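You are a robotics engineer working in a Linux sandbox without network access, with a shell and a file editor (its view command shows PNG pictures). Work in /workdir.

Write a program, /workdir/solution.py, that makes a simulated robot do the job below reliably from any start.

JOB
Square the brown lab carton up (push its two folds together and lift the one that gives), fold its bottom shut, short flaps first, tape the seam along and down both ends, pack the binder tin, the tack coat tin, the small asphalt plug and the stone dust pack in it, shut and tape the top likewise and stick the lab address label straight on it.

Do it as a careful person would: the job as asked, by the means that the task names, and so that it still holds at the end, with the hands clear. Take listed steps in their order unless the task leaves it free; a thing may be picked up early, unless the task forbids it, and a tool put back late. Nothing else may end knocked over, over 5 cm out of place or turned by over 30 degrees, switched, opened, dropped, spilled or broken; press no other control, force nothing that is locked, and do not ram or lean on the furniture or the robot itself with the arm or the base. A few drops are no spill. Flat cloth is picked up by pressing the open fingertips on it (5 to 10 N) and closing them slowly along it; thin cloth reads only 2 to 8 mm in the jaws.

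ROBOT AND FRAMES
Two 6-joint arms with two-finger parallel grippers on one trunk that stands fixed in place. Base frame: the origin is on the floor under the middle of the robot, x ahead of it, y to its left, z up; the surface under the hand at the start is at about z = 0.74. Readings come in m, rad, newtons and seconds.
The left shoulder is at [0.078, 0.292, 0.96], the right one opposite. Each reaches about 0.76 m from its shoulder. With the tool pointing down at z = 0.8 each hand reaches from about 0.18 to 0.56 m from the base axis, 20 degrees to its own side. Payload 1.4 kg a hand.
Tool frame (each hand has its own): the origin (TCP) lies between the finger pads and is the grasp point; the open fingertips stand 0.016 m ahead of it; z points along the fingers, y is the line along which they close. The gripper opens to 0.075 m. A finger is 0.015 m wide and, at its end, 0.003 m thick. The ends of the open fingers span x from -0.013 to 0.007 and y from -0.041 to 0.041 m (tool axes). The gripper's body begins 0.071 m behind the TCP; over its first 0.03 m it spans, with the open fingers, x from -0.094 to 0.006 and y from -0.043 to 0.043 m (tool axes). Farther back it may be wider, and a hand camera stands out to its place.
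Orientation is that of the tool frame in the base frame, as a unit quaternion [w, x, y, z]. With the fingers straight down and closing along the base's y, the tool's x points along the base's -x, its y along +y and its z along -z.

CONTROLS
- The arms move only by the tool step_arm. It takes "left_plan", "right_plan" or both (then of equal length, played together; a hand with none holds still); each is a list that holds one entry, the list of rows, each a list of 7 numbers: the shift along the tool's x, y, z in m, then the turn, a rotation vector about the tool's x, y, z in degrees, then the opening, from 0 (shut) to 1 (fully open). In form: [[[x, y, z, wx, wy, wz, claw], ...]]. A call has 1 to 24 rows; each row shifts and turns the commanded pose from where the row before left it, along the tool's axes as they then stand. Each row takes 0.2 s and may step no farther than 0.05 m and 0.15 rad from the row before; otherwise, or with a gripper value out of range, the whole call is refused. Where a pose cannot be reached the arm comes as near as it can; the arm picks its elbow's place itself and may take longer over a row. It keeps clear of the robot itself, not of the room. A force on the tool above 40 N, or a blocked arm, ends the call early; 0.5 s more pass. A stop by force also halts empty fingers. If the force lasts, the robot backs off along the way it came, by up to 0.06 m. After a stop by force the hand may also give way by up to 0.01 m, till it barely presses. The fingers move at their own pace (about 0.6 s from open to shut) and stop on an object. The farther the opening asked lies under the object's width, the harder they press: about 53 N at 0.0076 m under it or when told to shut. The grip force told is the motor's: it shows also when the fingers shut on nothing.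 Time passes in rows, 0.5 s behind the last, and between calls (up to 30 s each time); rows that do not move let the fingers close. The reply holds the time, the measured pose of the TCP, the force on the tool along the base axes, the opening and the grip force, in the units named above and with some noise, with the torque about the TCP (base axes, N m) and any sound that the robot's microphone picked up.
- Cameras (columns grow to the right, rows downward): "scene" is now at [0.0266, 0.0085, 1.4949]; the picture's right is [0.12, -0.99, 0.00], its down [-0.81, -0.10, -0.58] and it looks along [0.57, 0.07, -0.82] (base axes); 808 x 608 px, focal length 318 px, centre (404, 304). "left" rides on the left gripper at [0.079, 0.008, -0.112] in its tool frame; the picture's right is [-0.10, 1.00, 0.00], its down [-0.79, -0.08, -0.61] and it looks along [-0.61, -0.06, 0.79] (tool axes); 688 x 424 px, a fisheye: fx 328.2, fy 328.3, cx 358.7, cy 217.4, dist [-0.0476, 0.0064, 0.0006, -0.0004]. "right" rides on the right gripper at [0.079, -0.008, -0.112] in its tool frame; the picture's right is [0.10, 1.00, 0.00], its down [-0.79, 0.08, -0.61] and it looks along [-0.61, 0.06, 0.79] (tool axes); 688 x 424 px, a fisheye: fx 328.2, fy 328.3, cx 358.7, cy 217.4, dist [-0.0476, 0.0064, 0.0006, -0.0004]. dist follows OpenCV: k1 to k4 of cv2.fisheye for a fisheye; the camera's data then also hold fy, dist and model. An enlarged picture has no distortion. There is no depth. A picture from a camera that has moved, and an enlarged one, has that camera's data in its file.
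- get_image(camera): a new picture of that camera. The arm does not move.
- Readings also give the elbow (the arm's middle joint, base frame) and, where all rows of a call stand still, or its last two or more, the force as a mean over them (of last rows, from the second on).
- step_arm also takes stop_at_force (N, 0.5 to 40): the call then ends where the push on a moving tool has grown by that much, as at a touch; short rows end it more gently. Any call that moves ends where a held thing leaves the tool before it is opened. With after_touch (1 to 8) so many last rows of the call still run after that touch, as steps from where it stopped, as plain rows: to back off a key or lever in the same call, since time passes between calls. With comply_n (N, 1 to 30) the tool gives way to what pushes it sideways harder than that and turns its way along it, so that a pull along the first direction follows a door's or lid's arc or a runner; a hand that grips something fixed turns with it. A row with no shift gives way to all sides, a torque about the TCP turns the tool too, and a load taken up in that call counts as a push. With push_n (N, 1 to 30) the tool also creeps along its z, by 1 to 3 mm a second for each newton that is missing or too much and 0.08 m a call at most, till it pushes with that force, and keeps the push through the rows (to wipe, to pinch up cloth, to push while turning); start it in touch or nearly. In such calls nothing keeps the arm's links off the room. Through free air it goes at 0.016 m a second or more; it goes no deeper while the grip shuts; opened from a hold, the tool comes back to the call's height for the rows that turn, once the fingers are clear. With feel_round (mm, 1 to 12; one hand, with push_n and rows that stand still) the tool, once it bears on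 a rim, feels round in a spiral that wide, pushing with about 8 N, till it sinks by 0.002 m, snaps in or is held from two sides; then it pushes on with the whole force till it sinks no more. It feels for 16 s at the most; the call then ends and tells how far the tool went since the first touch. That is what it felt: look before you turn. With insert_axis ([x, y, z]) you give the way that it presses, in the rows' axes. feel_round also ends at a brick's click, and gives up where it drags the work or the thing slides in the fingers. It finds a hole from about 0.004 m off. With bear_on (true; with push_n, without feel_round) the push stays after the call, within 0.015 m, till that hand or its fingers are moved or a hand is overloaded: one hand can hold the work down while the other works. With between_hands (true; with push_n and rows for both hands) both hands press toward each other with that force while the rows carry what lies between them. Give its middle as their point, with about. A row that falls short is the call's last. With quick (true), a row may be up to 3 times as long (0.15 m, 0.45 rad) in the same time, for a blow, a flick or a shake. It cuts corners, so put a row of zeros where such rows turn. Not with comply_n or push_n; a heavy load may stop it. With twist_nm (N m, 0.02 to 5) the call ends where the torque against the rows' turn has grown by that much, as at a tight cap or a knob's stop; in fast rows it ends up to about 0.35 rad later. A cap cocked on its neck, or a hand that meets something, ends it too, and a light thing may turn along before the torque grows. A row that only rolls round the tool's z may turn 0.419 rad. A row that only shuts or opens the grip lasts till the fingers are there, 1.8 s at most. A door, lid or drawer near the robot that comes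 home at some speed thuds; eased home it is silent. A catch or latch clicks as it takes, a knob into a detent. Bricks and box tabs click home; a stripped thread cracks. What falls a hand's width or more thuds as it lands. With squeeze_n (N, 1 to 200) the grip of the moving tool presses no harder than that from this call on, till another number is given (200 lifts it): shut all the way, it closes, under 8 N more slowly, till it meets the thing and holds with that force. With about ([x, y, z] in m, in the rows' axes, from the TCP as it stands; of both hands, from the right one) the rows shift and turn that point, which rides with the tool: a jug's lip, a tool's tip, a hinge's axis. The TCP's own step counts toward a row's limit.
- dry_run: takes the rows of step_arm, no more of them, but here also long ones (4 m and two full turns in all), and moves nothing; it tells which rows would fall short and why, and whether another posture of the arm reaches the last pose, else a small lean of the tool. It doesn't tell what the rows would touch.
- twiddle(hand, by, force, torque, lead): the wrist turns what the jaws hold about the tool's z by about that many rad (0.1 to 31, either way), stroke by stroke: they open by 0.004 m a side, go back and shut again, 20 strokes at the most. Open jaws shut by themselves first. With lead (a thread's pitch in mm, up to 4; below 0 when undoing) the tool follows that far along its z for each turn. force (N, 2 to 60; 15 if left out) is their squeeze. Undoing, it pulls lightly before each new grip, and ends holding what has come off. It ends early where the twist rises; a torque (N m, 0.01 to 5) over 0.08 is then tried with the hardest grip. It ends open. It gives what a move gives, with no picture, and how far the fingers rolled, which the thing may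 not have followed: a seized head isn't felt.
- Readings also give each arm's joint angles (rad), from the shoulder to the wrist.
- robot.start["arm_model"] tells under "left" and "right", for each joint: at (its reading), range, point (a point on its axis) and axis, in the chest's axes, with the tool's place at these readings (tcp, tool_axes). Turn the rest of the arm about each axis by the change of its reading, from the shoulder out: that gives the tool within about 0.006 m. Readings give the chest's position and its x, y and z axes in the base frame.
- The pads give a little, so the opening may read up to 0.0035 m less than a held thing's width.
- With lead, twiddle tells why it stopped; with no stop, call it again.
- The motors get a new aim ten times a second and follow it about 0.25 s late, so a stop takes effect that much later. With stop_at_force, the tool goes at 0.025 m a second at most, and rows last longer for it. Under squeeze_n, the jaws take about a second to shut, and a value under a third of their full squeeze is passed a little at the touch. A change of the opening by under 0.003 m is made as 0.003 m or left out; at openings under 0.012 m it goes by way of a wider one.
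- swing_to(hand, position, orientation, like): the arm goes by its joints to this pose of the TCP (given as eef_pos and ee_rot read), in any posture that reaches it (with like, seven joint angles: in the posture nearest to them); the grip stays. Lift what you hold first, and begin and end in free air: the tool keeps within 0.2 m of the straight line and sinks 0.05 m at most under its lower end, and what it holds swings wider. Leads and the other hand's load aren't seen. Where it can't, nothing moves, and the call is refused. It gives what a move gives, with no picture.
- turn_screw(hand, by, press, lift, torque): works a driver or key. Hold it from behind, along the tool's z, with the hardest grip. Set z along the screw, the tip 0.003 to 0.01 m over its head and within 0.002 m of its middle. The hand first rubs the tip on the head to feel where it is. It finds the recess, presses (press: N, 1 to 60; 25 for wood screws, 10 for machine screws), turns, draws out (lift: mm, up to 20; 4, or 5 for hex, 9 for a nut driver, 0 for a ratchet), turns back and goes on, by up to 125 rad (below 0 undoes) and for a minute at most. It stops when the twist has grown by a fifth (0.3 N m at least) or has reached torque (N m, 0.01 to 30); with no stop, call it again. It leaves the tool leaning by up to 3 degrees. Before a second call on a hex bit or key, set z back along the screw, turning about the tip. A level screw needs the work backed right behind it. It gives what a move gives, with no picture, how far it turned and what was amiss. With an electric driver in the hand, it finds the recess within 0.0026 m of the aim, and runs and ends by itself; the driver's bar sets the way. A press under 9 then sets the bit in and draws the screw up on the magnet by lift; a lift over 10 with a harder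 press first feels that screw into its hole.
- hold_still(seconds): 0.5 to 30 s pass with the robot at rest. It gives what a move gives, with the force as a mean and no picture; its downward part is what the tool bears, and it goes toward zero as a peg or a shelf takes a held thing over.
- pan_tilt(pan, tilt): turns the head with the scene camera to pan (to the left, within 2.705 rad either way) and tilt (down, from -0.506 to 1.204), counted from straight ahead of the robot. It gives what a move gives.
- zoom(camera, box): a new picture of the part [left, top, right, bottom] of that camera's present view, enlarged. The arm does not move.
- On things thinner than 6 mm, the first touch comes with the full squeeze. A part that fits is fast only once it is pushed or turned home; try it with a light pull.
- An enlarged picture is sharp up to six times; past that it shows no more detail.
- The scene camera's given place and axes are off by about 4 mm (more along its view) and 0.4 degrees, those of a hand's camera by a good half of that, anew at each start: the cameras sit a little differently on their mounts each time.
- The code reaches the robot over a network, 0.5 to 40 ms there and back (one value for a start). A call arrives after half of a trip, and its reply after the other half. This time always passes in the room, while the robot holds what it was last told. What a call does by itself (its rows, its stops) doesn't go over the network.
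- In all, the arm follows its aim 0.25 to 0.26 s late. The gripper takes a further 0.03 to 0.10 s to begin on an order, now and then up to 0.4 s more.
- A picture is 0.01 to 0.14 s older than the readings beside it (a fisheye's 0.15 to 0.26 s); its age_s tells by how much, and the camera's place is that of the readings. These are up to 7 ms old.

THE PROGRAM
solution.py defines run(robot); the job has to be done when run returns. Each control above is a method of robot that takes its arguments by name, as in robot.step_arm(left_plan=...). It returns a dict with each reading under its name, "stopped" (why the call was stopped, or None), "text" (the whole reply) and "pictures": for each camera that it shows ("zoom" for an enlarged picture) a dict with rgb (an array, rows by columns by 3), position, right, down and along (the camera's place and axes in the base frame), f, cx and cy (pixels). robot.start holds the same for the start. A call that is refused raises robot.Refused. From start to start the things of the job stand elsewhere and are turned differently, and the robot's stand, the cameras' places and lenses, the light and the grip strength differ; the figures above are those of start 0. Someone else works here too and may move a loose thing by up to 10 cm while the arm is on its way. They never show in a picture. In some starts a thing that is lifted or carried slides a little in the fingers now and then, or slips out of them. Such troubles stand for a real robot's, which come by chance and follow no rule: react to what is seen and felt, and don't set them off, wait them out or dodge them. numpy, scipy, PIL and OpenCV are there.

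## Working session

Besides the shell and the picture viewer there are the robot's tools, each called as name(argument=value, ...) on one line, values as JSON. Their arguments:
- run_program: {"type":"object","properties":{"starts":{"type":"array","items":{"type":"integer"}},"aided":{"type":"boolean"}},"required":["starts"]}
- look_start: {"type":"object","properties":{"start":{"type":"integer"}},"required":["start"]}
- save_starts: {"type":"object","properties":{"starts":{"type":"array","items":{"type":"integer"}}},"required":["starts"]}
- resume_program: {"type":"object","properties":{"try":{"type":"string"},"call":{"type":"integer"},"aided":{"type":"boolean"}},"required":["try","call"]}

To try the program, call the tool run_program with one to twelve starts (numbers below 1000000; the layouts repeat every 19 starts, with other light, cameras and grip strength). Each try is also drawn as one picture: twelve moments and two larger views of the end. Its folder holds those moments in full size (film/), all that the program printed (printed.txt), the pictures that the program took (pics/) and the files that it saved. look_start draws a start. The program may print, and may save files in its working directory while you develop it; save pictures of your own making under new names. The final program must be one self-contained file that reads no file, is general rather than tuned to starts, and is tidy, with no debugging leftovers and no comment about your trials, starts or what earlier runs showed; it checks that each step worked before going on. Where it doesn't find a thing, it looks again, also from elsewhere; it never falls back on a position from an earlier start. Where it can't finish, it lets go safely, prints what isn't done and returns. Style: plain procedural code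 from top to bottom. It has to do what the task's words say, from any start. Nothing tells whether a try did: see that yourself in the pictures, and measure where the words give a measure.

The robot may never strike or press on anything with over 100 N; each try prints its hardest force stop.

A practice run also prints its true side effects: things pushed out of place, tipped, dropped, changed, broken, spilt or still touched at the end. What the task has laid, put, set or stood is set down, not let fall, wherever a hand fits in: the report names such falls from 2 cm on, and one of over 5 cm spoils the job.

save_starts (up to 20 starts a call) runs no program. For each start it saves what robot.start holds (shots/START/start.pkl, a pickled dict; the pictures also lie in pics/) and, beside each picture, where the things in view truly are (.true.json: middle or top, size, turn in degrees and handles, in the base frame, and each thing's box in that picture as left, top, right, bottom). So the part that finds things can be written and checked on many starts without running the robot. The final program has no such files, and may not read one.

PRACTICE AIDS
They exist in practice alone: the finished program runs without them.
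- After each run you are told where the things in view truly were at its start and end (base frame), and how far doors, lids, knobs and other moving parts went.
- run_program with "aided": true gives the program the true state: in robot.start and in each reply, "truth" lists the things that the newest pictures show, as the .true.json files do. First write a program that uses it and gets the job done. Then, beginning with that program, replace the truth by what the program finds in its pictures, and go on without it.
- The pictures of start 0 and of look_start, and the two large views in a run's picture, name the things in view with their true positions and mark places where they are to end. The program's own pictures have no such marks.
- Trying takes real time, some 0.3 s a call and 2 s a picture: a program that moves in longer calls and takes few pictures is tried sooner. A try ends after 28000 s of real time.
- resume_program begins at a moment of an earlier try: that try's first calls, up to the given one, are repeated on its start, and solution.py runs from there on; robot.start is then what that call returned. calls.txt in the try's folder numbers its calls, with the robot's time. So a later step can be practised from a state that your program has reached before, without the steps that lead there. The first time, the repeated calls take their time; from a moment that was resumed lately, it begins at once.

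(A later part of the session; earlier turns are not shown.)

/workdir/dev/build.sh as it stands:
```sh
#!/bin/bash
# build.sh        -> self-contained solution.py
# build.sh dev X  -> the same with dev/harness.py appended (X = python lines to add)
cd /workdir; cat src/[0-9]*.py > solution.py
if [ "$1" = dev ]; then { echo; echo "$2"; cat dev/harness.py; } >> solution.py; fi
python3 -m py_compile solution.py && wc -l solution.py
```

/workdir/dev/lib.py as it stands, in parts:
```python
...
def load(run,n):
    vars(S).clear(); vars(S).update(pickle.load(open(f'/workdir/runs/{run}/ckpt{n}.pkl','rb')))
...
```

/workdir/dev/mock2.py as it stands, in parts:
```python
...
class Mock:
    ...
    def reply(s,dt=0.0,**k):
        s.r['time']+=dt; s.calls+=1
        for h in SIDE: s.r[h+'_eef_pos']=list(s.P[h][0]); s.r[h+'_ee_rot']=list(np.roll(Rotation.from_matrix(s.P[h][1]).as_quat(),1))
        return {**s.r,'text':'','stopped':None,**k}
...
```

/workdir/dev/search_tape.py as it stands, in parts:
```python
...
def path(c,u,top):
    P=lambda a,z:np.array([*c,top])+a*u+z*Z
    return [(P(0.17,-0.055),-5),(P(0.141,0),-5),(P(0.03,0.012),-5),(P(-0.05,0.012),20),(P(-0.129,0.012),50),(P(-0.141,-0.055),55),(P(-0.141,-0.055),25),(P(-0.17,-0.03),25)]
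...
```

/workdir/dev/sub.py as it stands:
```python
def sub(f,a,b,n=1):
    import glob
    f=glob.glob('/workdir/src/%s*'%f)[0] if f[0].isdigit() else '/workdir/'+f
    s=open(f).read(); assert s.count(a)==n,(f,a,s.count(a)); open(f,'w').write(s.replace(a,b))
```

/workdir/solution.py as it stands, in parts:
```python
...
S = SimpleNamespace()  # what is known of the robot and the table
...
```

```bash
cd /workdir; cat src/40_finding.py src/50_calibrate.py
```

```text
# ---------------------------------------------------------------- finding the things

def patch(centre, half, round_=False):
    return part(centre, np.eye(3), half, round_)


def look(colour, z, radius, parts, paints=(1,)):
    """A thing's colour, the height and radius to look at, and its parts that have the colour (1) or hide it (0)."""
    return SimpleNamespace(colour=colour, z=z, radius=radius, parts=parts, paints=paints)


TIN = [patch(-0.005 * Z, (0.0268, 0.0268, 0.013), True), patch(0.013 * Z, (0.0275, 0.0275, 0.005), True),
       patch(0.018 * Z, (0.0245, 0.0245, 0), True)]
LOOKS = {"gun": look("red", GUN_Z, 0.2, [patch((-0.089, -0.018, 0), (0.062, 0.0098, 0.0148)),
                                         patch(GUN_HUB + 0.0265 * Z, (0.036, 0.036, 0), True)], (1, 1)),
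         "label": look("white", LABEL_Z, 0.11, [patch(0 * Z, (*LABEL / 2, 0))]),
         "binder tin": look("red", 0.758, 0.08, TIN, (1, 0, 1)),
         "tack coat tin": look("blue", 0.758, 0.08, TIN, (1, 0, 1)),
         "small asphalt plug": look("dark", 0.759, 0.08, [patch(0 * Z, ITEMS["small asphalt plug"][1], True)]),
         PACK: look("green", 0.757, 0.09, [patch(0 * Z, ITEMS[PACK][1]), patch(0.017 * Z, (0.028, 0.0185, 0))], (1, 0))}
MAP_STEP = 0.003


def table_map(picture, colour, z, ignore=()):
    """A colour's likeness seen from straight above, and the place of each cell."""
    grid = np.stack(np.meshgrid(np.arange(0.08, 1.1, MAP_STEP), np.arange(-0.9, 0.9, MAP_STEP), [z]), -1)[:, :, 0]
    image = likeness(picture.rgb, table_colour(picture), colour) * (1 - hidden(picture, ignore))
    return sample(picture, image, grid), grid


def on_table(places):
    front, back, right, left = S.table
    x, y = places[..., 0], places[..., 1]
    return (x > front) & (x < back - 0.03) & (y > right + 0.03) & (y < left - 0.03)


def blob(picture, colour, z, radius, ignore=()):
    """The place on the table where a colour best fills a disc and not the ring round it."""
    values, grid = table_map(picture, colour, z, ignore)
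    reach = int(1.6 * radius / MAP_STEP)
    distance = np.hypot(*(np.indices((2 * reach + 1,) * 2) - reach)) * MAP_STEP
    disc, ring = distance < radius, (distance > 1.25 * radius) & (distance < 1.6 * radius)
    response = cv2.filter2D(values, -1, np.float32(disc / disc.sum() - ring / ring.sum())) * on_table(grid)
    return grid[np.unravel_index(response.argmax(), response.shape)]


def find_table(picture):
    """Front, back, right and left edge. The robot's plate may hide the front one."""
    values, grid = table_map(picture, "table", TABLE)
    xs, ys = grid[0, :, 0], grid[:, 0, 1]
    depth, span = int(0.7 / MAP_STEP), int(1.4 / MAP_STEP)
    across = np.convolve(values[:, (xs > 0.35) & (xs < 0.75)].mean(1) - 0.3, np.ones(span), "valid")
    right = ys[across.argmax()]
    profile = values[(ys > right + 0.03) & (ys < right + 1.37)].mean(0)
    drop = np.convolve(profile, np.r_[-np.ones(6), np.ones(6)], "same")
    back = xs[depth:][drop[depth:-6].argmax()]
    return np.array([back - 0.7, back, right, right + 1.4])


def find_poster(picture):
    """The instruction sheet that leans at the back of the table."""
    view = aimed(picture, np.array([S.table[0] + 0.53, S.table[2:].mean(), TABLE + 0.12]), 0.42, 600)
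    white = likeness(view.rgb, view.grey, "white") * (1 - hidden(view))
    shapes = cv2.findContours(np.uint8(white > 0.5), cv2.RETR_EXTERNAL, cv2.CHAIN_APPROX_SIMPLE)[0]
    inner = [cv2.convexHull(a) for a in shapes if a.min() > 0]
    if not inner:
        raise Trouble("the instruction sheet is not in view")
    view.rgb[:] = view.grey
    cv2.fillConvexPoly(view.rgb, max(inner, key=cv2.contourArea), (1.4 * view.grey).clip(0, 255).tolist())

    def sheet(n):
        return SimpleNamespace(at=n[:2], yaw=n[2], lean=POSTER_LEAN)

    fit = match(view, "white", lambda n: shape("poster", sheet(n)), [S.table[0] + 0.46, S.table[2:].mean(), 0], [0.03, 0.03, 3])
    if fit.share < 0.85:
        raise Trouble("the instruction sheet is not in view")
    return sheet(fit.numbers)


def refine(name, picture, guess):
    """A small thing's place from one picture, near a guess; None if it isn't seen there."""
    looks = LOOKS[name]
    colour = "speckled" if looks.colour == "dark" and picture.camera != "scene" else looks.colour  # a hand casts dark shadows
    view = aimed(picture, level(guess.at, looks.z), looks.radius, 300)
    others = [other for other in S.things if other != name and other != "poster" and (name, other) != ("label", "feeder")]
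    away = 0.018 * toward(heading(view.R[:, 2]))[:2]
    turns = {"gun": (0, -35, 35), "label": (0, -30, 30), PACK: range(0, 180, 30)}.get(name)
    pivot = GUN_HUB * (name == "gun")

    def thing(n):
        return SimpleNamespace(at=n[:2] - (rot(Z, n[2]) @ pivot)[:2], yaw=n[2])

    def parts_for(n):
        return placed(looks.parts, level(thing(n).at, looks.z), rot(Z, n[2]))

    middle = guess.at[:2] + (rot(Z, guess.yaw) @ pivot)[:2]
    starts = [(*middle, guess.yaw + turn) for turn in turns] if turns else [(*middle + k * away, guess.yaw) for k in (0, -1, 1)]
    fit = max((match(view, colour, parts_for, start, [0.012, 0.012, 8 * bool(turns)], others, looks.paints)
               for start in starts), key=lambda fit: fit.score)
    if name == "gun" and picture.camera == "scene" and fit.visible < 0.55:
        fit.numbers[2] = guess.yaw  # the handle is hidden, and the hub doesn't tell the turn
    shows = fit.visible > (0.2 if name == "gun" or fit.share > (0.76 if name == PACK else 0.88) else 0.45)
    stands_out = fit.share > (0.55 if name == "label" else 0.65) and fit.around < 0.75
    return thing(fit.numbers) if shows and stands_out and on_table(fit.numbers) else None


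def search(name, picture):
    """A first guess of a small thing's place from a picture of the whole table."""
    colour, z = LOOKS[name].colour, LOOKS[name].z
    others = [other for other in S.things if other != name and (name, other) != ("label", "feeder")]
    if name == "label":
        return SimpleNamespace(at=blob(picture, colour, z, 0.048, others), yaw=0.0)
    if name != "gun":
        return SimpleNamespace(at=blob(picture, colour, z, 0.035 if name == PACK else 0.028, others), yaw=0.0)
    hub = blob(picture, "gun", GUN_Z, 0.054, others)
    yaws, scores = np.arange(-180, 180, 2.0), 0
    for paint, ends in (("red", ([-0.15, -0.018, 0], [-0.04, -0.018, 0])), ("orange", ([0.105, -0.008, 0], [0.135, -0.03, 0]))):
        points = np.array([hub + (np.linspace(*ends, 12) - GUN_HUB) @ rot(Z, yaw).T for yaw in yaws])
        scores += sample(picture, likeness(picture.rgb, table_colour(picture), paint), points).mean(1)
    yaw = yaws[scores.argmax()]
    return SimpleNamespace(at=hub - rot(Z, yaw) @ GUN_HUB, yaw=yaw)


def note(name, thing):
    if name == "label":
        thing.yaw = (thing.yaw + 90) % 180 - 90
        S.things["feeder"] = changed(thing, at=thing.at + 0.026 * toward(thing.yaw)[:2])
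    S.things[name] = thing
    return thing


def seen_from_head(name, guess):
    for _ in range(3):
        thing = refine(name, close_up(level(guess.at, LOOKS[name].z), LOOKS[name].radius), guess)
        if not thing or apart(thing.at, guess.at) < 0.02:
            return thing
        guess = thing
    return None


def seen_from_hands(name):
    """Search the table with the hands' cameras, first near where the thing was."""
    regions = [np.array([x, side * y, TABLE]) for side, (x, y) in product((1, -1), ((0.55, 0.42), (0.55, 0.15), (0.35, 0.52)))]
    if name in S.things:
        regions = sorted(regions + [level(S.things[name].at, TABLE)], key=lambda region: apart(region, S.things[name].at))
    for region in regions:
        hand = nearer_hand(region)
        stop = next(viewpoints(hand, region, unit([-0.3, 0.2 * SIDE[hand], 1]), 0.28, 0.38), None)
        if stop:
            park(OTHER[hand])
            travel({hand: stop})
            wait(0.5)
            picture = photo(hand)
            thing = refine(name, picture, search(name, picture))
            if thing and apart(thing.at, region) < 0.25:
                return thing
    return None


def locate(name):
    """Find a small thing anew: where it was, elsewhere on the table, or hidden from the head."""
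    survey()
    thing = name in S.things and seen_from_head(name, S.things[name])
    thing = thing or seen_from_head(name, search(name, S.overview)) or seen_from_hands(name)
    if not thing:
        raise Trouble(f"the {name} was not found")
    return note(name, thing)


def survey():
    """With the arms out of the way, note the small things that have been moved."""
    park()
    S.overview = photo("scene")
    for name in [name for name in LOOKS if name in S.things]:
        known = S.things[name]
        thing = refine(name, S.overview, known)
        if not thing or apart(thing.at, known.at) > 0.012:
            guess = search(name, S.overview)
            if apart(guess.at, known.at) < 0.13 and (thing := seen_from_head(name, guess)):
                note(name, thing)


def see_carton(*guesses):
    """Fit the carton's place, and its fold angle while no flaps hold it square; keep the guess that fits best.
    With one end shut its outline is the same any way up, so the first guess and an unchanged place count more."""
    guesses = guesses or [S.things["carton"]]
    centre = carton_centre(guesses[0])
    view = aimed(close_up(centre, 0.3), centre, 0.34)

    def fitted(guess):
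        loose = guess.fold > FLAT and not any(guess.upper + guess.lower)
        fit = match(view, "card", lambda n: shape("carton", changed(guess, at=n[:2], yaw=n[2], fold=n[3])),
                    [*guess.at[:2], guess.yaw, guess.fold], [0.016, 0.016, 5, 6 * loose], ["gun"])
        fit.score *= (1.04 if guess is guesses[0] else 1) * (0.9 if apart(fit.numbers, guess.at) > 0.025 else 1)
        return fit, changed(guess, at=fit.numbers[:2], yaw=fit.numbers[2], fold=fit.numbers[3])

    left, right, near, far = guesses[0].upper
    half_done = [changed(guesses[0], upper=upper) for upper in ((60, 60, near, far), (left, right, near, 25), (left, right, near, 45))]
    for options in (guesses, half_done):
        fit, carton = max(map(fitted, options), key=lambda pair: pair[0].score)
        labelled = carton.stance == "upright" and carton.upper == SHUT
        if fit.share > (0.72 if labelled else 0.85) and fit.visible > 0.35:
            return note("carton", carton)
    raise Trouble("the carton is not seen as it should be")


def find_flat_carton():
    values, grid = table_map(S.overview, "bare card", TABLE + 0.012, ["poster", "gun"])
    solid = cv2.morphologyEx(np.uint8(values > 0.5), cv2.MORPH_OPEN, np.ones((7, 7), np.uint8))
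    count, labels, stats, _ = cv2.connectedComponentsWithStats(cv2.dilate(solid, np.ones((5, 5), np.uint8)))
    if count < 2:
        raise Trouble("the flat carton is not in view")
    points = grid[labels == 1 + stats[1:, cv2.CC_STAT_AREA].argmax()]
    way = np.linalg.eigh(np.cov(points[:, :2].T))[1][:, 1]
    see_carton(SimpleNamespace(at=points.mean(0)[:2], yaw=heading(way) % 180 - 180, stance="lying", fold=FLAT,
                               upper=(0, 0, 0, 0), lower=(0, 0, 0, 0)))


def look_round():
    """Find the table and what the head sees on it."""
    park()
    S.overview, S.things = photo("scene"), {name: S.things[name] for name in S.things if name == "poster"}
    S.table = find_table(S.overview)
    if "poster" not in S.things:
        note("poster", find_poster(S.overview))
    for name in ("gun", "carton", "label", *ITEMS):
        if name == "carton":
            find_flat_carton()
        elif thing := seen_from_head(name, search(name, S.overview)):
            note(name, thing)


def find_things():
    look_round()
    for name in LOOKS:
        if name not in S.things:
            locate(name)


# ---------------------------------------------------------------- calibration

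# how far off the scene camera, an arm with its camera, and the sheet's first fit may be
SCENE_SPREAD = np.array([0.005] * 3 + [0.007] * 3)
ARM_SPREAD = np.array([0.015, 0.015, 0.015, 0.06, 0.03, 0.06, 0.015, 0.008, 0.005] + [0.002] * 3 + [0.004] * 3)
SHEET_SPREAD = np.array([0.03, 0.03, 3.0, 0.3])
PRINT_STEP = 0.001


def brightness(picture):
    return picture.rgb.astype(np.float32).mean(-1)


def sheet_edges(picture, sheet):
    """Lines of sight, in the camera's axes, to the sheet's edges; each with the edge's axis and side."""
    light, offsets = brightness(picture), np.arange(-40, 41) * 0.0005
    sights, sides = [], []
    for axis, sense in product((1, 2), (-1, 1)):
        out, along = sense * sheet.R[:, axis], sheet.half[3 - axis] * sheet.R[:, 3 - axis]
        rim = sheet.centre + sheet.half[axis] * out + np.linspace(-0.9, 0.9, 12)[:, None] * along
        for point, profile in zip(rim, sample(picture, light, rim[:, None] + offsets[:, None] * out)):
            step = np.convolve(profile, np.r_[-np.ones(8), 0, np.ones(8)], "valid")
            k = step.argmax()
            if 0 < k < len(step) - 1 and profile.min() > 0:
                a, b, c = step[k - 1:k + 2]
                edge = point + (offsets[k + 8] + 0.0005 * (a - c) / (2 * (a + c - 2 * b) - 1e-9)) * out
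                sights.append(picture.R.T @ (edge - picture.position))
                sides.append((axis, sense))
    return np.array(sights), np.array(sides)


def print_marks(picture, sheet, margin):
    """Features of the print, found in a square view of the sheet: their places on it and their looks."""
    across, up = (np.arange(-h - margin, h + margin, PRINT_STEP) for h in sheet.half[1:])
    flat = sample(picture, brightness(picture), sheet.centre + up[:, None, None] * sheet.R[:, 2] + across[:, None] * sheet.R[:, 1])
    keys, looks = cv2.SIFT_create(contrastThreshold=0.02).detectAndCompute(np.uint8(cv2.GaussianBlur(flat, (0, 0), 0.8)), None)
    return np.reshape([key.pt for key in keys], (-1, 2)) * PRINT_STEP + [across[0], up[0]], looks


def sightings(picture, sheet, known):
    """Which known features a hand's picture shows, and at which pixels."""
    places, looks = print_marks(picture, sheet, 0.06)
    matches = cv2.BFMatcher(crossCheck=True).match(known[1], looks) if len(places) else []
    pairs = np.array([(a.queryIdx, a.trainIdx) for a in matches if apart(known[0][a.queryIdx], places[a.trainIdx]) < 0.08])
    if len(pairs) >= 20:
        fitting = cv2.findHomography(known[0][pairs[:, 0]], places[pairs[:, 1]], cv2.RANSAC, 0.0015)[1]
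        pairs = pairs[fitting.ravel() > 0]
    if len(pairs) < 20:
        return None
    return pairs[:, 0], project(picture, sheet.centre + places[pairs[:, 1]] @ sheet.R[:, 1:].T)


def softened(misses):
    """Misses, a row each, with those far above 1 weighed down."""
    return (misses / (1 + (misses ** 2).sum(1, keepdims=True)) ** 0.35).ravel()


def solve_errors(reference, pictures):
    """The errors of the scene camera and of both arms that make all pictures agree on the instruction
    sheet, and the sheet's place. Also gives the cameras of the pictures that then fit."""
    spread = np.r_[SCENE_SPREAD, ARM_SPREAD, ARM_SPREAD, SHEET_SPREAD]
    poster = S.things["poster"]
    sheet = shape("poster", poster)[0]
    edges, sides = sheet_edges(reference, sheet)
    known = print_marks(reference, sheet, -0.003)
    sights = (sheet.centre + known[0] @ sheet.R[:, 1:].T - reference.position) @ reference.R
    seen = [(picture, *found) for picture in pictures if (found := sightings(picture, sheet, known))]

    def unpack(numbers):
        n = numbers * spread
        return ({"scene": n[:6], "left": n[6:21], "right": n[21:36]},
                changed(poster, at=poster.at + n[36:38], yaw=poster.yaw + n[38], lean=POSTER_LEAN + n[39]))

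    def misses(numbers):
        errors, fitted = unpack(numbers)
        head, plane = corrected(reference, errors), shape("poster", fitted)[0]
        points, rim = (meet(head, ways @ head.R.T, plane.centre, plane.R[:, 0]) for ways in (sights, edges))
        beyond = ((rim - plane.centre) @ plane.R)[np.arange(len(rim)), sides[:, 0]] * sides[:, 1] - plane.half[sides[:, 0]]
        return beyond, [project(corrected(picture, errors), points[found]) - pixels for picture, found, pixels in seen]

    def residuals(numbers, slack):
        beyond, images = misses(numbers)
        return np.concatenate([numbers, softened(beyond[:, None] / (0.0005 * slack)),
                               *(softened(miss / (3 * slack)) * 9 / len(miss) ** 0.5 for miss in images)])

    numbers = np.zeros(len(spread))
    for slack in (8, 1):
        numbers = least_squares(residuals, numbers, args=(slack,), max_nfev=15).x
    return (*unpack(numbers), [picture.camera for (picture, _, _), miss in zip(seen, misses(numbers)[1])
                               if np.median(np.hypot(*miss.T)) < 4])


def viewpoints(hand, target, facing, near, far):
    """Poses with plenty of room from which a hand's camera sees a point from about a direction."""
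    lens, sight = LENS + 0.008 * SIDE[hand] * Y, unit([-0.45, -0.05 * SIDE[hand], 0.89])
    chance, world = np.random.default_rng(0), obstacles()
    for _ in range(1500):
        away = unit(facing + 0.6 * chance.normal(size=3))
        R = axes(unit(cross(away, chance.normal(size=3))), -away) @ axes(unit(cross(sight, Y)), sight).T
        pose = target + chance.uniform(near, far) * away - R @ lens, R
        if away @ facing > 0.6 and room(hand, pose, world) > 0.045:
            yield pose


def varied(hand, poses, count):
    """Some of the poses, as unlike each other as can be, ordered for short ways."""
    angles = np.array([inverse(hand, pose) for pose in poses])
    unlike = np.linalg.norm(angles[:, None] - angles, axis=-1)
    chosen = [int(angles[:, 5].argmin())]
    while len(chosen) < count:
        chosen.append(int(unlike[chosen].min(0).argmax()))
    order = chosen[:1]
    for _ in chosen[1:]:
        order.append(min((k for k in chosen if k not in order), key=lambda k: unlike[order[-1], k], default=order[-1]))
    return [poses[k] for k in order]


def calibrate():
    """The hands truly lie some degrees off their readings. Both look at the instruction sheet from
    many postures, and the errors are fitted that bring them in line with the scene camera."""
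    sheet = shape("poster", S.things["poster"])[0]
    reference, pictures, stops = close_up(sheet.centre, 0.205), [], {}
    for hand, side in SIDE.items():
        poses = [pose for pose in viewpoints(hand, sheet.centre, unit(0.5 * side * Y - sheet.R[:, 0]), 0.25, 0.45)
                 if (arm_cloud(hand, pose)[0][:, 1] * side).min() > 0.04]
        stops[hand] = varied(hand, poses, 10)
    for left, right in zip(*stops.values()):
        travel({"left": left, "right": right})
        wait(0.5)
        pictures += [photo(hand) for hand in SIDE]
    park()
    errors, poster, fitting = solve_errors(reference, pictures)
    if min(fitting.count(hand) for hand in SIDE) < 6:
        raise Trouble("the hands' cameras did not see the instruction sheet well enough")
    S.error, S.things["poster"], S.overview = errors, poster, corrected(S.overview, errors)
    for hand in SIDE:
        S.aim[hand] = true_pose(hand, inverse(hand, S.sent[hand]), errors[hand])
```

```bash
cd /workdir; cat src/65_squaring.py; sed -n 60,130p src/70_turning.py; cat src/85_label.py
```

```text
# ---------------------------------------------------------------- squaring the carton

def frame(carton=None):
    carton = carton or S.things["carton"]
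    return carton_centre(carton), toward(carton.yaw), toward(carton.yaw + 90)


def fold_poses(carton, back=0.0):
    """Shut fingertips at the two folds of the lying carton, which is how it is pushed open."""
    centre, u, v = frame(carton)
    corner = (LONG / 2 + BOARD + SHORT / 2 * cos(carton.fold) + back) * u
    steep, upright = ramp(carton.fold, 55, 85), tool(carton.yaw + 90)
    low, high = TABLE + 0.006 + 0.007 * steep, TABLE + 0.005 + SHORT * sin(carton.fold) - 0.007 * steep
    return {"left": tip_at(level(centre - corner, low), rot(v, -40 - 18 * ramp(carton.fold, 88, 115)) @ upright, -0.003 * Y),
            "right": tip_at(level(centre + corner, high), rot(v, 30) @ upright, 0.003 * Y)}


def drag_flat_carton():
    """Slide the flat carton, with a fingertip of each hand on it, to where both folds can be reached."""
    def measures(place):
        yield spacing("carton", place)
        world = obstacles(["carton", "table"])
        yield from (room(hand, pose, world, 0) for hand, pose in fold_poses(place, 0.02).items())

    for _ in range(4):
        survey()
        carton = see_carton()
        front = max(0.31, S.table[0] + 0.11)
        place = choose([changed(carton, at=np.array([front + dx, y]), yaw=-90.0) for dx, y in
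                        product((0, 0.02, -0.015), (-0.1, -0.12, -0.08, -0.14, -0.16, -0.18, -0.06, -0.04))], measures, "open the carton", 0.02)
        if apart(carton.at, place.at) < 0.02 and abs(carton.yaw - place.yaw) < 5:
            return
        ways = [[changed(carton, at=carton.at + (place.at - carton.at) * s ** np.array([a, b]), yaw=carton.yaw + (place.yaw - carton.yaw) * s ** c)
                 for s in np.linspace(0, 1, 9)] for a, b, c in product((1, 0.5, 2), repeat=3)]
        way, _ = roomiest(ways, lambda way: (spacing("carton", stop) for stop in way[1:]), min(0.012, spacing("carton", carton)))

        def tips(stop, height):
            return {hand: tip_at(level(stop.at, TABLE + height) - 0.11 * side * toward(stop.yaw),
                                 tool(stop.yaw + 90 - 25 * side, 20 * ramp(stop.at[0], 0.3, 0.45)))
                    for hand, side in SIDE.items()}

        travel(tips(carton, 0.05), 0.0)
        if apart(see_carton().at, carton.at) > 0.02:
            continue
        move(together(tips(carton, 0.03), tips(carton, 0.004)), 0.005)
        move(together(*(tips(stop, 0.004) for stop in way)))
        for _ in range(3):
            move({hand: [moved(S.aim[hand], level(goal[0] - pose(hand)[0], 0).clip(-0.02, 0.02))] for hand, goal in tips(place, 0).items()})
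        move(together(tips(note("carton", place), 0.012), tips(place, 0.06)), 0.015)
    raise Trouble("the flat carton would not slide")


def break_folds(carton):
    """Push the two folds of the flat carton together and lift the right one until it gives."""
    _, u, _ = frame(carton)
    outside = fold_poses(carton, 0.015)
    travel({hand: moved(pose, 0.04 * Z) for hand, pose in outside.items()}, 0.0)
    if apart(see_carton().at, carton.at) > 0.01:
        raise Trouble("the carton has been moved")
    move(together({hand: moved(pose, 0.012 * Z) for hand, pose in outside.items()}))
    move(together({hand: moved(pose, -0.016 * Z) for hand, pose in outside.items()}), 0.003)
    heights = {"left": tip("left")[2] + 0.002, "right": tip("right")[2] + 0.008}
    outside = {hand: moved(pose, (heights[hand] - tip_of(pose)[2]) * Z) for hand, pose in outside.items()}
    move(together({hand: moved(pose, 0.003 * Z) for hand, pose in outside.items()}))
    settle(outside)
    start = (tip("right") - tip("left")) @ u
    for step in range(1, 11):
        move({hand: [moved(S.aim[hand], 0.0045 * side * u + 0.7 * (heights[hand] - tip(hand)[2]) * Z)] for hand, side in SIDE.items()})
        span = (tip("right") - tip("left")) @ u
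        if span > start - 0.009 * step + 0.014:
            break
    if abs(span - LONG - SHORT - 0.003) > 0.022:
        raise Trouble("the fingertips missed the carton's folds")
    held = {hand: (tip(hand) - 0.016 * outside[hand][1][:, 2], outside[hand][1]) for hand in SIDE}
    for force, up in ((4, 0), (8, 0), (10, 0.015), (10, 0.035), (14, 0.035), (17, 0.035), (20, 0.035), (23, 0.035)):
        poses = {"left": held["left"], "right": moved(held["right"], up * Z)}
        press_between(poses, force)
        if np.linalg.norm(tip("right") - tip("left")) < span - 0.006:
            return held
    raise Trouble("the carton's folds did not give")


def press_between(poses, force):
    way = unit(tip_of(poses["right"]) - tip_of(poses["left"]))
    move({hand: [pushing(hand, poses[hand], SIDE[hand] * force * way - (hand == "left") * Z)] for hand in SIDE}, 0.008)


def refolded(carton, fold, slide=0.0):
    """The lying carton opened to another angle about its left fold, and slid to the right."""
    along = SHORT / 2 * (cos(fold) - cos(carton.fold)) + slide
    return changed(carton, at=carton.at + along * toward(carton.yaw)[:2], fold=fold)


def bend_open(carton, errors):
    """Lead the upper fold on its arc past square, since the carton springs back. While it stands
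    square it is pushed to the right, which gives the left hand room to lean away."""
    least, world = np.clip(refolded(carton, 90).at[1] + 0.09, 0, 0.08), obstacles(["carton", "table"])
    slide = choose(least + np.arange(0, 0.061, 0.015), lambda slide: (
        room(hand, pose, world, 0) for hand, pose in fold_poses(refolded(carton, 119, slide)).items()), "open the carton", 0.022)

    def poses(fold, share, back=0.0):
        nominal = fold_poses(refolded(carton, fold, share * slide), back)
        return {hand: moved(nominal[hand], errors[hand]) for hand in SIDE}

    for fold in (20, 30, 45, 60, 75, 88):
        if fold > carton.fold:
            press_between(poses(fold, 0), np.interp(fold, (45, 60, 75), (11, 7, 4)))
    for fold in (88, 100, 110, 119):
        press_between(poses(fold, 1), 4)
    wait(12)
    move(together(*(poses(fold, 1) for fold in (108, 96, 84, 74))))
    move(together({hand: moved(pose, 0.02 * Z) for hand, pose in poses(74, 1, 0.035).items()}))
    note("carton", refolded(carton, 76.0, slide))


def lean_over(carton):
    """A fingertip on the upper wall leans the carton over as far as it goes; then it springs back to square."""
    def poses(fold, force, up=0.0, back=0.002):
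        leant = refolded(carton, fold)
        point = level(leant.at, TABLE + 2 * BOARD + SHORT * sin(fold) + up) + (SHORT / 2 * cos(fold) + 0.08) * toward(carton.yaw)
        stop = fold_poses(refolded(carton, min(fold, 98)), back)["left"]
        return {"left": moved(stop, ramp(fold, 98, 125) * (0.15 * Z - 0.13 * toward(carton.yaw))),
                "right": pushing("right", tip_at(point, tool(carton.yaw + 90)), -force * Z)}

    travel({hand: moved(pose, 0.015 * Z) for hand, pose in poses(carton.fold, 0, 0.02, 0.03).items()}, 0.0)
    move(together(poses(carton.fold, 0, 0.004), poses(carton.fold, 4)), 0.006)
    move(together(*(poses(fold, 5) for fold in np.linspace(carton.fold, 137, 9)[1:])), 0.011)
    wait(25)
    move({"right": [poses(fold, 2)["right"] for fold in (130, 120, 110, 100, 90)] + [poses(88, 0, 0.04)["right"]]})
    note("carton", refolded(carton, 90.0))


def square_carton():
    for _ in range(5):
        survey()
        known = S.things["carton"]
        carton = see_carton(known, *(refolded(known, fold) for fold in (FLAT, 30.0, 55.0, 80.0)))
        if carton.fold > 84:
            return
        if carton.fold > 70:
            lean_over(carton)
        elif carton.fold < 25:
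            note("carton", refolded(carton, FLAT))
            drag_flat_carton()
            carton = S.things["carton"]
            held, nominal = break_folds(carton), fold_poses(carton)
            bend_open(carton, {hand: held[hand][0] - nominal[hand][0] for hand in SIDE})
        else:
            travel({hand: moved(pose, 0.015 * Z) for hand, pose in fold_poses(carton, 0.03).items()}, 0.0)
            move(together(fold_poses(carton, 0.004)), 0.005)
            bend_open(carton, dict.fromkeys(SIDE, np.zeros(3)))
        park()
        wait(3)
    raise Trouble("the carton does not stay square")


    def measures(option):
        yield spacing("carton", option[0]) - 0.005
        yield from (best_hold(hand, *option)[1] for hand in SIDE)

    target, offset = choose(product(targets, offsets), measures, "carry the carton", 0.007)
    stops, chosen = flight(carton, target, turn, offset), {hand: best_hold(hand, target, offset)[0] for hand in SIDE}

    def hands(stop, up=0.0, out=0.0, force=0.0):
        return {hand: moved(clasp(hand, hold, stop, out, force), up * rise) for hand, hold in chosen.items()}

    def check():
        if abs(np.linalg.norm(tip("left") - tip("right")) - LONG - 0.012) > 0.022:
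            raise Trouble("the carton is not between the hands")

    travel(hands(stops[0], out=0.03), OPEN)
    move(together(hands(stops[0], out=0.01), hands(stops[0]), hands(stops[0], force=CLASP_FORCE)), 0.008)
    check()
    move(together(*(hands(stop, 1, force=CLASP_FORCE) for stop in stops)), 0.012)
    move(together(hands(stops[-1], force=CLASP_FORCE)), 0.005)
    note("carton", target)
    check()
    move(together(hands(stops[-1], force=5), hands(stops[-1]), hands(stops[-1], out=0.03)), 0.008)
    return target


def places(carton, x, y, spread=0.02):
    """Places for the carton round a wanted one, the nearest first."""
    steps = sorted(product((0, -1, 1, -2), (0, -1, 1, -2, 2)), key=lambda step: np.hypot(*step))
    return [changed(carton, at=np.array([x, y]) + spread * np.array(step), yaw=-90.0, fold=90.0) for step in steps
            if x + spread * step[0] > S.table[0] + 0.095]


def work_places(carton):
    return places(carton, max(0.39, S.table[0] + 0.125), -0.12)


def taping_places(carton):
    return places(carton, 0.41, -0.15)


def turning_places(carton):
    return work_places(carton)[:1] + [changed(place, yaw=yaw) for y, yaw in ((-0.08, -90.0), (-0.12, -102.0))
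                                      for place in places(carton, max(0.37, S.table[0] + 0.125), y)[:9]]


def bring_carton(targets, tolerance=0.025):
    """See to it that the carton stands square to the robot at one of some places."""
    tried = []
    for _ in range(3):
        survey()
        carton = see_carton()
        wanted = choose(targets(carton), lambda place: [spacing("carton", place)], "put the carton", 0.017)
        if any(apart(carton.at, place.at) < tolerance and abs(carton.yaw - place.yaw) < 200 * tolerance for place in (wanted, *tried)):
            return carton
        tried.append(carry_carton([place for place in targets(carton) if apart(place.at, wanted.at) < tolerance]))
    raise Trouble("the carton does not stay where it is put")


def turn_carton(stance):
    for _ in range(4):
        survey()
        guesses = [S.things["carton"]]
        for _ in range(3):
            guesses.append(quartered(guesses[-1]))
        carton = see_carton(*guesses)
        if carton.stance == stance:
            return
        carry_carton(turning_places(quartered(carton)), 90)
    raise Trouble("the carton does not stand")


# ---------------------------------------------------------------- the label

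THIRD = LABEL[0] / 3  # the label bends at its thirds
DROOP = 12  # of the rest of a held label against its first third
LABEL_GAP = 0.012  # of the label's far end over the carton
DIPS = (60, 68, 76, 83)


def pinching(point, forward, dip, style, opening=0.0):
    """The left hand with its lower fingertip at a point. The pads' plane dips along the label by
    an angle; the style tells which finger is the lower one and how the hand is swung in that plane."""
    side, swing = style
    z, down = cos(dip) * forward - sin(dip) * Z, -sin(dip) * forward - cos(dip) * Z
    return tip_at(point - opening / 2 * down, axes(side * cross(down, z), z) @ rot(Y, side * swing))


def pinch_depth(dip):
    """How far the lower fingertip can reach past the label's edge before the upper one meets the label."""
    return min(0.014, OPEN * cos(dip) / sin(dip) - 0.001)


def picking(label, dip, style, raised=0.0, opening=OPEN, back=-0.003):
    """The lower finger at the label's overhanging end, which it has raised by an angle."""
    f = toward(label.yaw)
    edge = level(label.at, LABEL_Z) - (THIRD / 2 + back) * f + THIRD * (sin(raised) * Z - cos(raised) * f)
    return pinching(edge + pinch_depth(dip) * (cos(dip) * f - sin(dip) * Z), f, dip, style, opening)


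def nearing(label, dip, style):
    """The lower finger when it has come down just clear of the label's end."""
    return picking(label, dip, style, back=0.011 + pinch_depth(dip) * cos(dip))


def laying(middle, u, style, free, slope, up=0.0):
    """The hand when the label's far end is in its place and its free length slopes up by an angle."""
    point = middle + LABEL[0] / 2 * u + free * (sin(slope) * Z - cos(slope) * u) + up * Z
    return pinching(point, u, np.interp(slope, (5, 25, 56), (30, 35, 45)), style)


def room_to_lay(middle, u, style):
    world = obstacles(["carton"])
    return (room("left", laying(middle, u, style, 0.1, slope, up), world, 0.0) for slope, up in ((5, 0), (56, LABEL_GAP)))


def hanging(side, swing, aside, free, droop):
    """The third of the label that the left hand holds, and the drooping rest."""
    held = pose("left")[1] @ rot(Y, -side * swing)
    rest = held @ rot(X, -side * droop)
    hinge = tip("left") + held @ [side * aside, 0, free - 2 * THIRD]
    return [part(hinge - THIRD / 2 * held[:, 2], held, (LABEL[1] / 2, 0.0005, THIRD / 2)),
            part(hinge + THIRD * rest[:, 2], rest, (LABEL[1] / 2, 0.0005, THIRD))]


def label_place():
    centre, u, v = frame()
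    return centre + (WALL / 2 + BOARD) * Z - 0.043 * v, u


def take_label():
    """Raise the overhanging end with one finger and shut the other on it."""
    label, (middle, u) = locate("label"), label_place()
    world = obstacles(["label", "feeder"])

    def measures(option):
        dip, style = option[0], option[1:]
        yield room("left", nearing(label, dip, style), world, OPEN)
        yield room("left", moved(nearing(label, dip, style), 0.04 * Z), world, OPEN)
        yield room("left", moved(picking(label, dip, style, dip, 0.0), 0.05 * Z), world, 0.0)
        yield from room_to_lay(middle, u, style)

    options = sorted(product(DIPS, (1, -1), range(-45, 46, 15)), key=lambda option: option[0] + abs(option[2]) / 2)
    S.pinches.append(choose([option for option in options if option not in S.pinches[-1:]], measures, "pinch the label", 0.01, -0.008))
    dip, *style = S.pinches[-1]
    travel({"left": moved(nearing(label, dip, style), 0.04 * Z)}, OPEN)
    label = note("label", spot("left", "label"))
    ready = nearing(label, dip, style)
    move({"left": [moved(ready, 0.006 * Z)]}, 0.008)
    settle({"left": moved(ready, 0.006 * Z)})
    offset = S.aim["left"][0] - ready[0] - 0.006 * Z
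    move({"left": [moved(stop, offset) for stop in (ready, *(picking(label, dip, style, raised) for raised in (0, 15, 30)))]}, 0.003)
    for raised, opening in zip(np.linspace(30, dip, 6)[1:], np.linspace(OPEN, 0, 6)[1:]):
        S.claw["left"] = opening
        move({"left": [moved(picking(label, dip, style, raised, opening), offset)]}, 0.005)
    grip("left", 0.0, squeeze_n=200)
    shift("left", 0.08 * Z, 0.005)
    bulk = part((0, 0, 0.06), rot(Y, -style[0] * style[1]), (LABEL[1] / 2, 0.02, 0.06))
    S.held["left"] = SimpleNamespace(name="label", width=width("left"), weight=0.0, centre=np.zeros(3), skin=skin([bulk]),
                                     style=style, free=LABEL[0] - pinch_depth(dip))
    del S.things["label"]
    park()
    if seen_from_head("label", label):
        S.held["left"] = None
        note("label", label)
        raise Trouble("the label stayed on its feeder")


def regauge_label(middle, u):
    """Hold the label over the carton and see how it sits, for it may have slid in the fingers on the way.
    Gives the style and the sideways shift of the hand that lay it straight."""
    load, v = S.held["left"], cross(Z, u)
    side, swing = load.style
    travel({"left": laying(middle - 0.025 * v, u, load.style, load.free, 56, 0.035)})
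    wait(0.5)
    point = hanging(side, swing, 0, load.free, DROOP)[1].centre
    view = aimed(close_up(point, 0.1), point, 0.09, 360)
    fit = max((match(view, "paper", lambda n: hanging(side, *n), [swing + turn, 0, load.free, DROOP], [5, 0.006, 0.004, 3])
               for turn in (0, -15, 15)), key=lambda fit: fit.score)
    if fit.share < 0.7:
        raise Trouble("the label is not seen in the fingers")
    styles = [(side, angle) for angle in np.linspace(fit.numbers[0], swing, 12)]
    return roomiest(styles, lambda style: room_to_lay(middle, u, style), 0.01)[0], fit.numbers[1] * v


def lay_label():
    """Its far end goes down first. The right hand holds it down while the left one pulls off the glue."""
    see_carton()
    free, (middle, u) = S.held["left"].free, label_place()
    style, aside = regauge_label(middle, u)

    def hand(slope, up=0.0):
        return laying(middle + aside, u, style, free - 0.002, slope, up)

    def finger(along, force=0.0, up=0.0):
        return pushing("right", tip_at(middle + along * u + up * Z, tool(heading(u) + 170, 25, 0)), -force * Z)

    move({"left": [hand(56, LABEL_GAP)]}, 0.006, 0.04)
    settle({"left": hand(56, LABEL_GAP)})
    S.held["left"] = None
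    move({"left": [hand(56, -0.002), *(hand(slope) for slope in (40, 25, 12, 6))]}, 0.005)
    travel({"right": finger(0.02, up=0.04)}, 0.0)
    move({"right": [finger(0.02), finger(0.02, 10)]}, 0.008)
    grip("left", 0.012)
    shift("left", -0.03 * u + 0.004 * Z, 0.004)
    shift("left", -0.02 * u + 0.05 * Z, 0.006)
    park("left")
    for start, along in ((0.02, -0.04), (-0.04, 0.04)):
        move({"right": [finger(start), finger(start, up=0.02), finger(along, up=0.02), finger(along), finger(along, 8)]}, 0.008)
    move({"right": [finger(0.04), finger(0.04, up=0.05)]}, 0.012)


def stick_label():
    if "label" in S.things:
        take_label()
    if S.held["left"]:
        lay_label()
    park()
    see_carton()
    middle, u = label_place()
    fit = match(aimed(close_up(middle, 0.11), middle, 0.11, 300), "white",
                lambda n: placed(LOOKS["label"].parts, level(n, middle[2]), rot(Z, n[2])), [*middle[:2], heading(u)], [0.01, 0.01, 4])
    if fit.share < 0.6 or abs(fit.numbers[2] - heading(u)) > 10:
        raise Trouble("the label does not lie straight on the carton")
```

```bash
cd /workdir; cat > /tmp/e.py <<'E'
import sys; sys.path.insert(0,'/workdir/dev')
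from sub import sub
sub('26','''    return S.held["right"] and f"row {last_row} (right hand): the arm was blocked;" in (reply["stopped"] or "")
''','''    load = S.held["right"]
    return load and load.name == "gun" and f"row {last_row} (right hand): the arm was blocked;" in (reply["stopped"] or "")
''')
E
python3 /tmp/e.py; dev/build.sh; sed -n '/^def swing/,/^def move/p' solution.py; python3 dev/mock2.py -q 3 | tail -2; python3 -m pyflakes solution.py 2>&1 | head; grep -n "open(\|pickle\|truth" solution.py | head; cp solution.py /tmp/solution_105.py
```

```text
2338 solution.py
def swing(hand, goal):
    with suppress(S.robot.Refused):
        ask("swing_to", hand=hand, position=goal[0].tolist(), like=list(S.reply[hand + "_joint angles"]),
            orientation=np.roll(Rotation.from_matrix(goal[1]).as_quat(), 1).tolist())


def anchor(hand, aim):
    """Rows are steps from the commanded pose, which a stop or a joint's end leaves unknown: set it anew."""
    S.aim[hand], S.sent[hand] = aim, command(hand, aim)
    swing(hand, S.sent[hand])


def take_stock():
    for hand in SIDE:
        anchor(hand, pose(hand))


def drooped(reply, last_row):
    """The gun's weight can bend the wrist so far that the end of a call counts as a block; both arms then go slack."""
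    load = S.held["right"]
    return load and load.name == "gun" and f"row {last_row} (right hand): the arm was blocked;" in (reply["stopped"] or "")


def play(paths, **options):
    """Send a pose per row for each hand."""
    rows, passed = {hand: [] for hand in paths}, []
    for k in range(max(map(len, paths.values()))):
        aims = {hand: eased(hand, path[min(k, len(path) - 1)]) for hand, path in paths.items()}
        goals = {hand: command(hand, aim) for hand, aim in aims.items()}
        count = max(rows_between(S.sent[hand], goal, 0.049, 0.148) for hand, goal in goals.items())
        for hand, goal in goals.items():
            (p, R), whole = S.sent[hand], S.sent[hand]
            for q, Q in (between(whole, goal, (i + 1) / count) for i in range(count)):
                rows[hand].append([*(R.T @ (q - p)).tolist(), *np.degrees(rotvec(R.T @ Q)).tolist(), S.claw[hand] / OPEN])
                p, R = q, Q
                passed.append((q, Q))
            S.sent[hand], S.aim[hand] = goal, aims[hand]
    for k in range(0, max(map(len, rows.values())), 24):
        reply = ask("step_arm", **{hand + "_plan": [plan[k:k + 24]] for hand, plan in rows.items()}, **options)
        short = [line for line in reply["text"].split("\n") if "out of reach" in line or "would meet" in line]
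        if list(paths) == ["right"] and drooped(reply, len(passed[k:k + 24])):
            aim = S.aim["left"]
            anchor("left", pose("left"))
            move({"left": [aim]})
            swing("right", passed[k:k + 24][-1])
        elif reply["stopped"] or short:
            take_stock()
            raise Trouble(f"the move was stopped: {reply['stopped'] or short[0]}")


def move(ways, step=0.01, turn=0.08, **options):
== 3: t=1189 calls=502 pics=118 cpu=13.3 
python3.13: No module named pyflakes
1549:def bend_open(carton, errors):
1602:            bend_open(carton, {hand: held[hand][0] - nominal[hand][0] for hand in SIDE})
1606:            bend_open(carton, dict.fromkeys(SIDE, np.zeros(3)))
```

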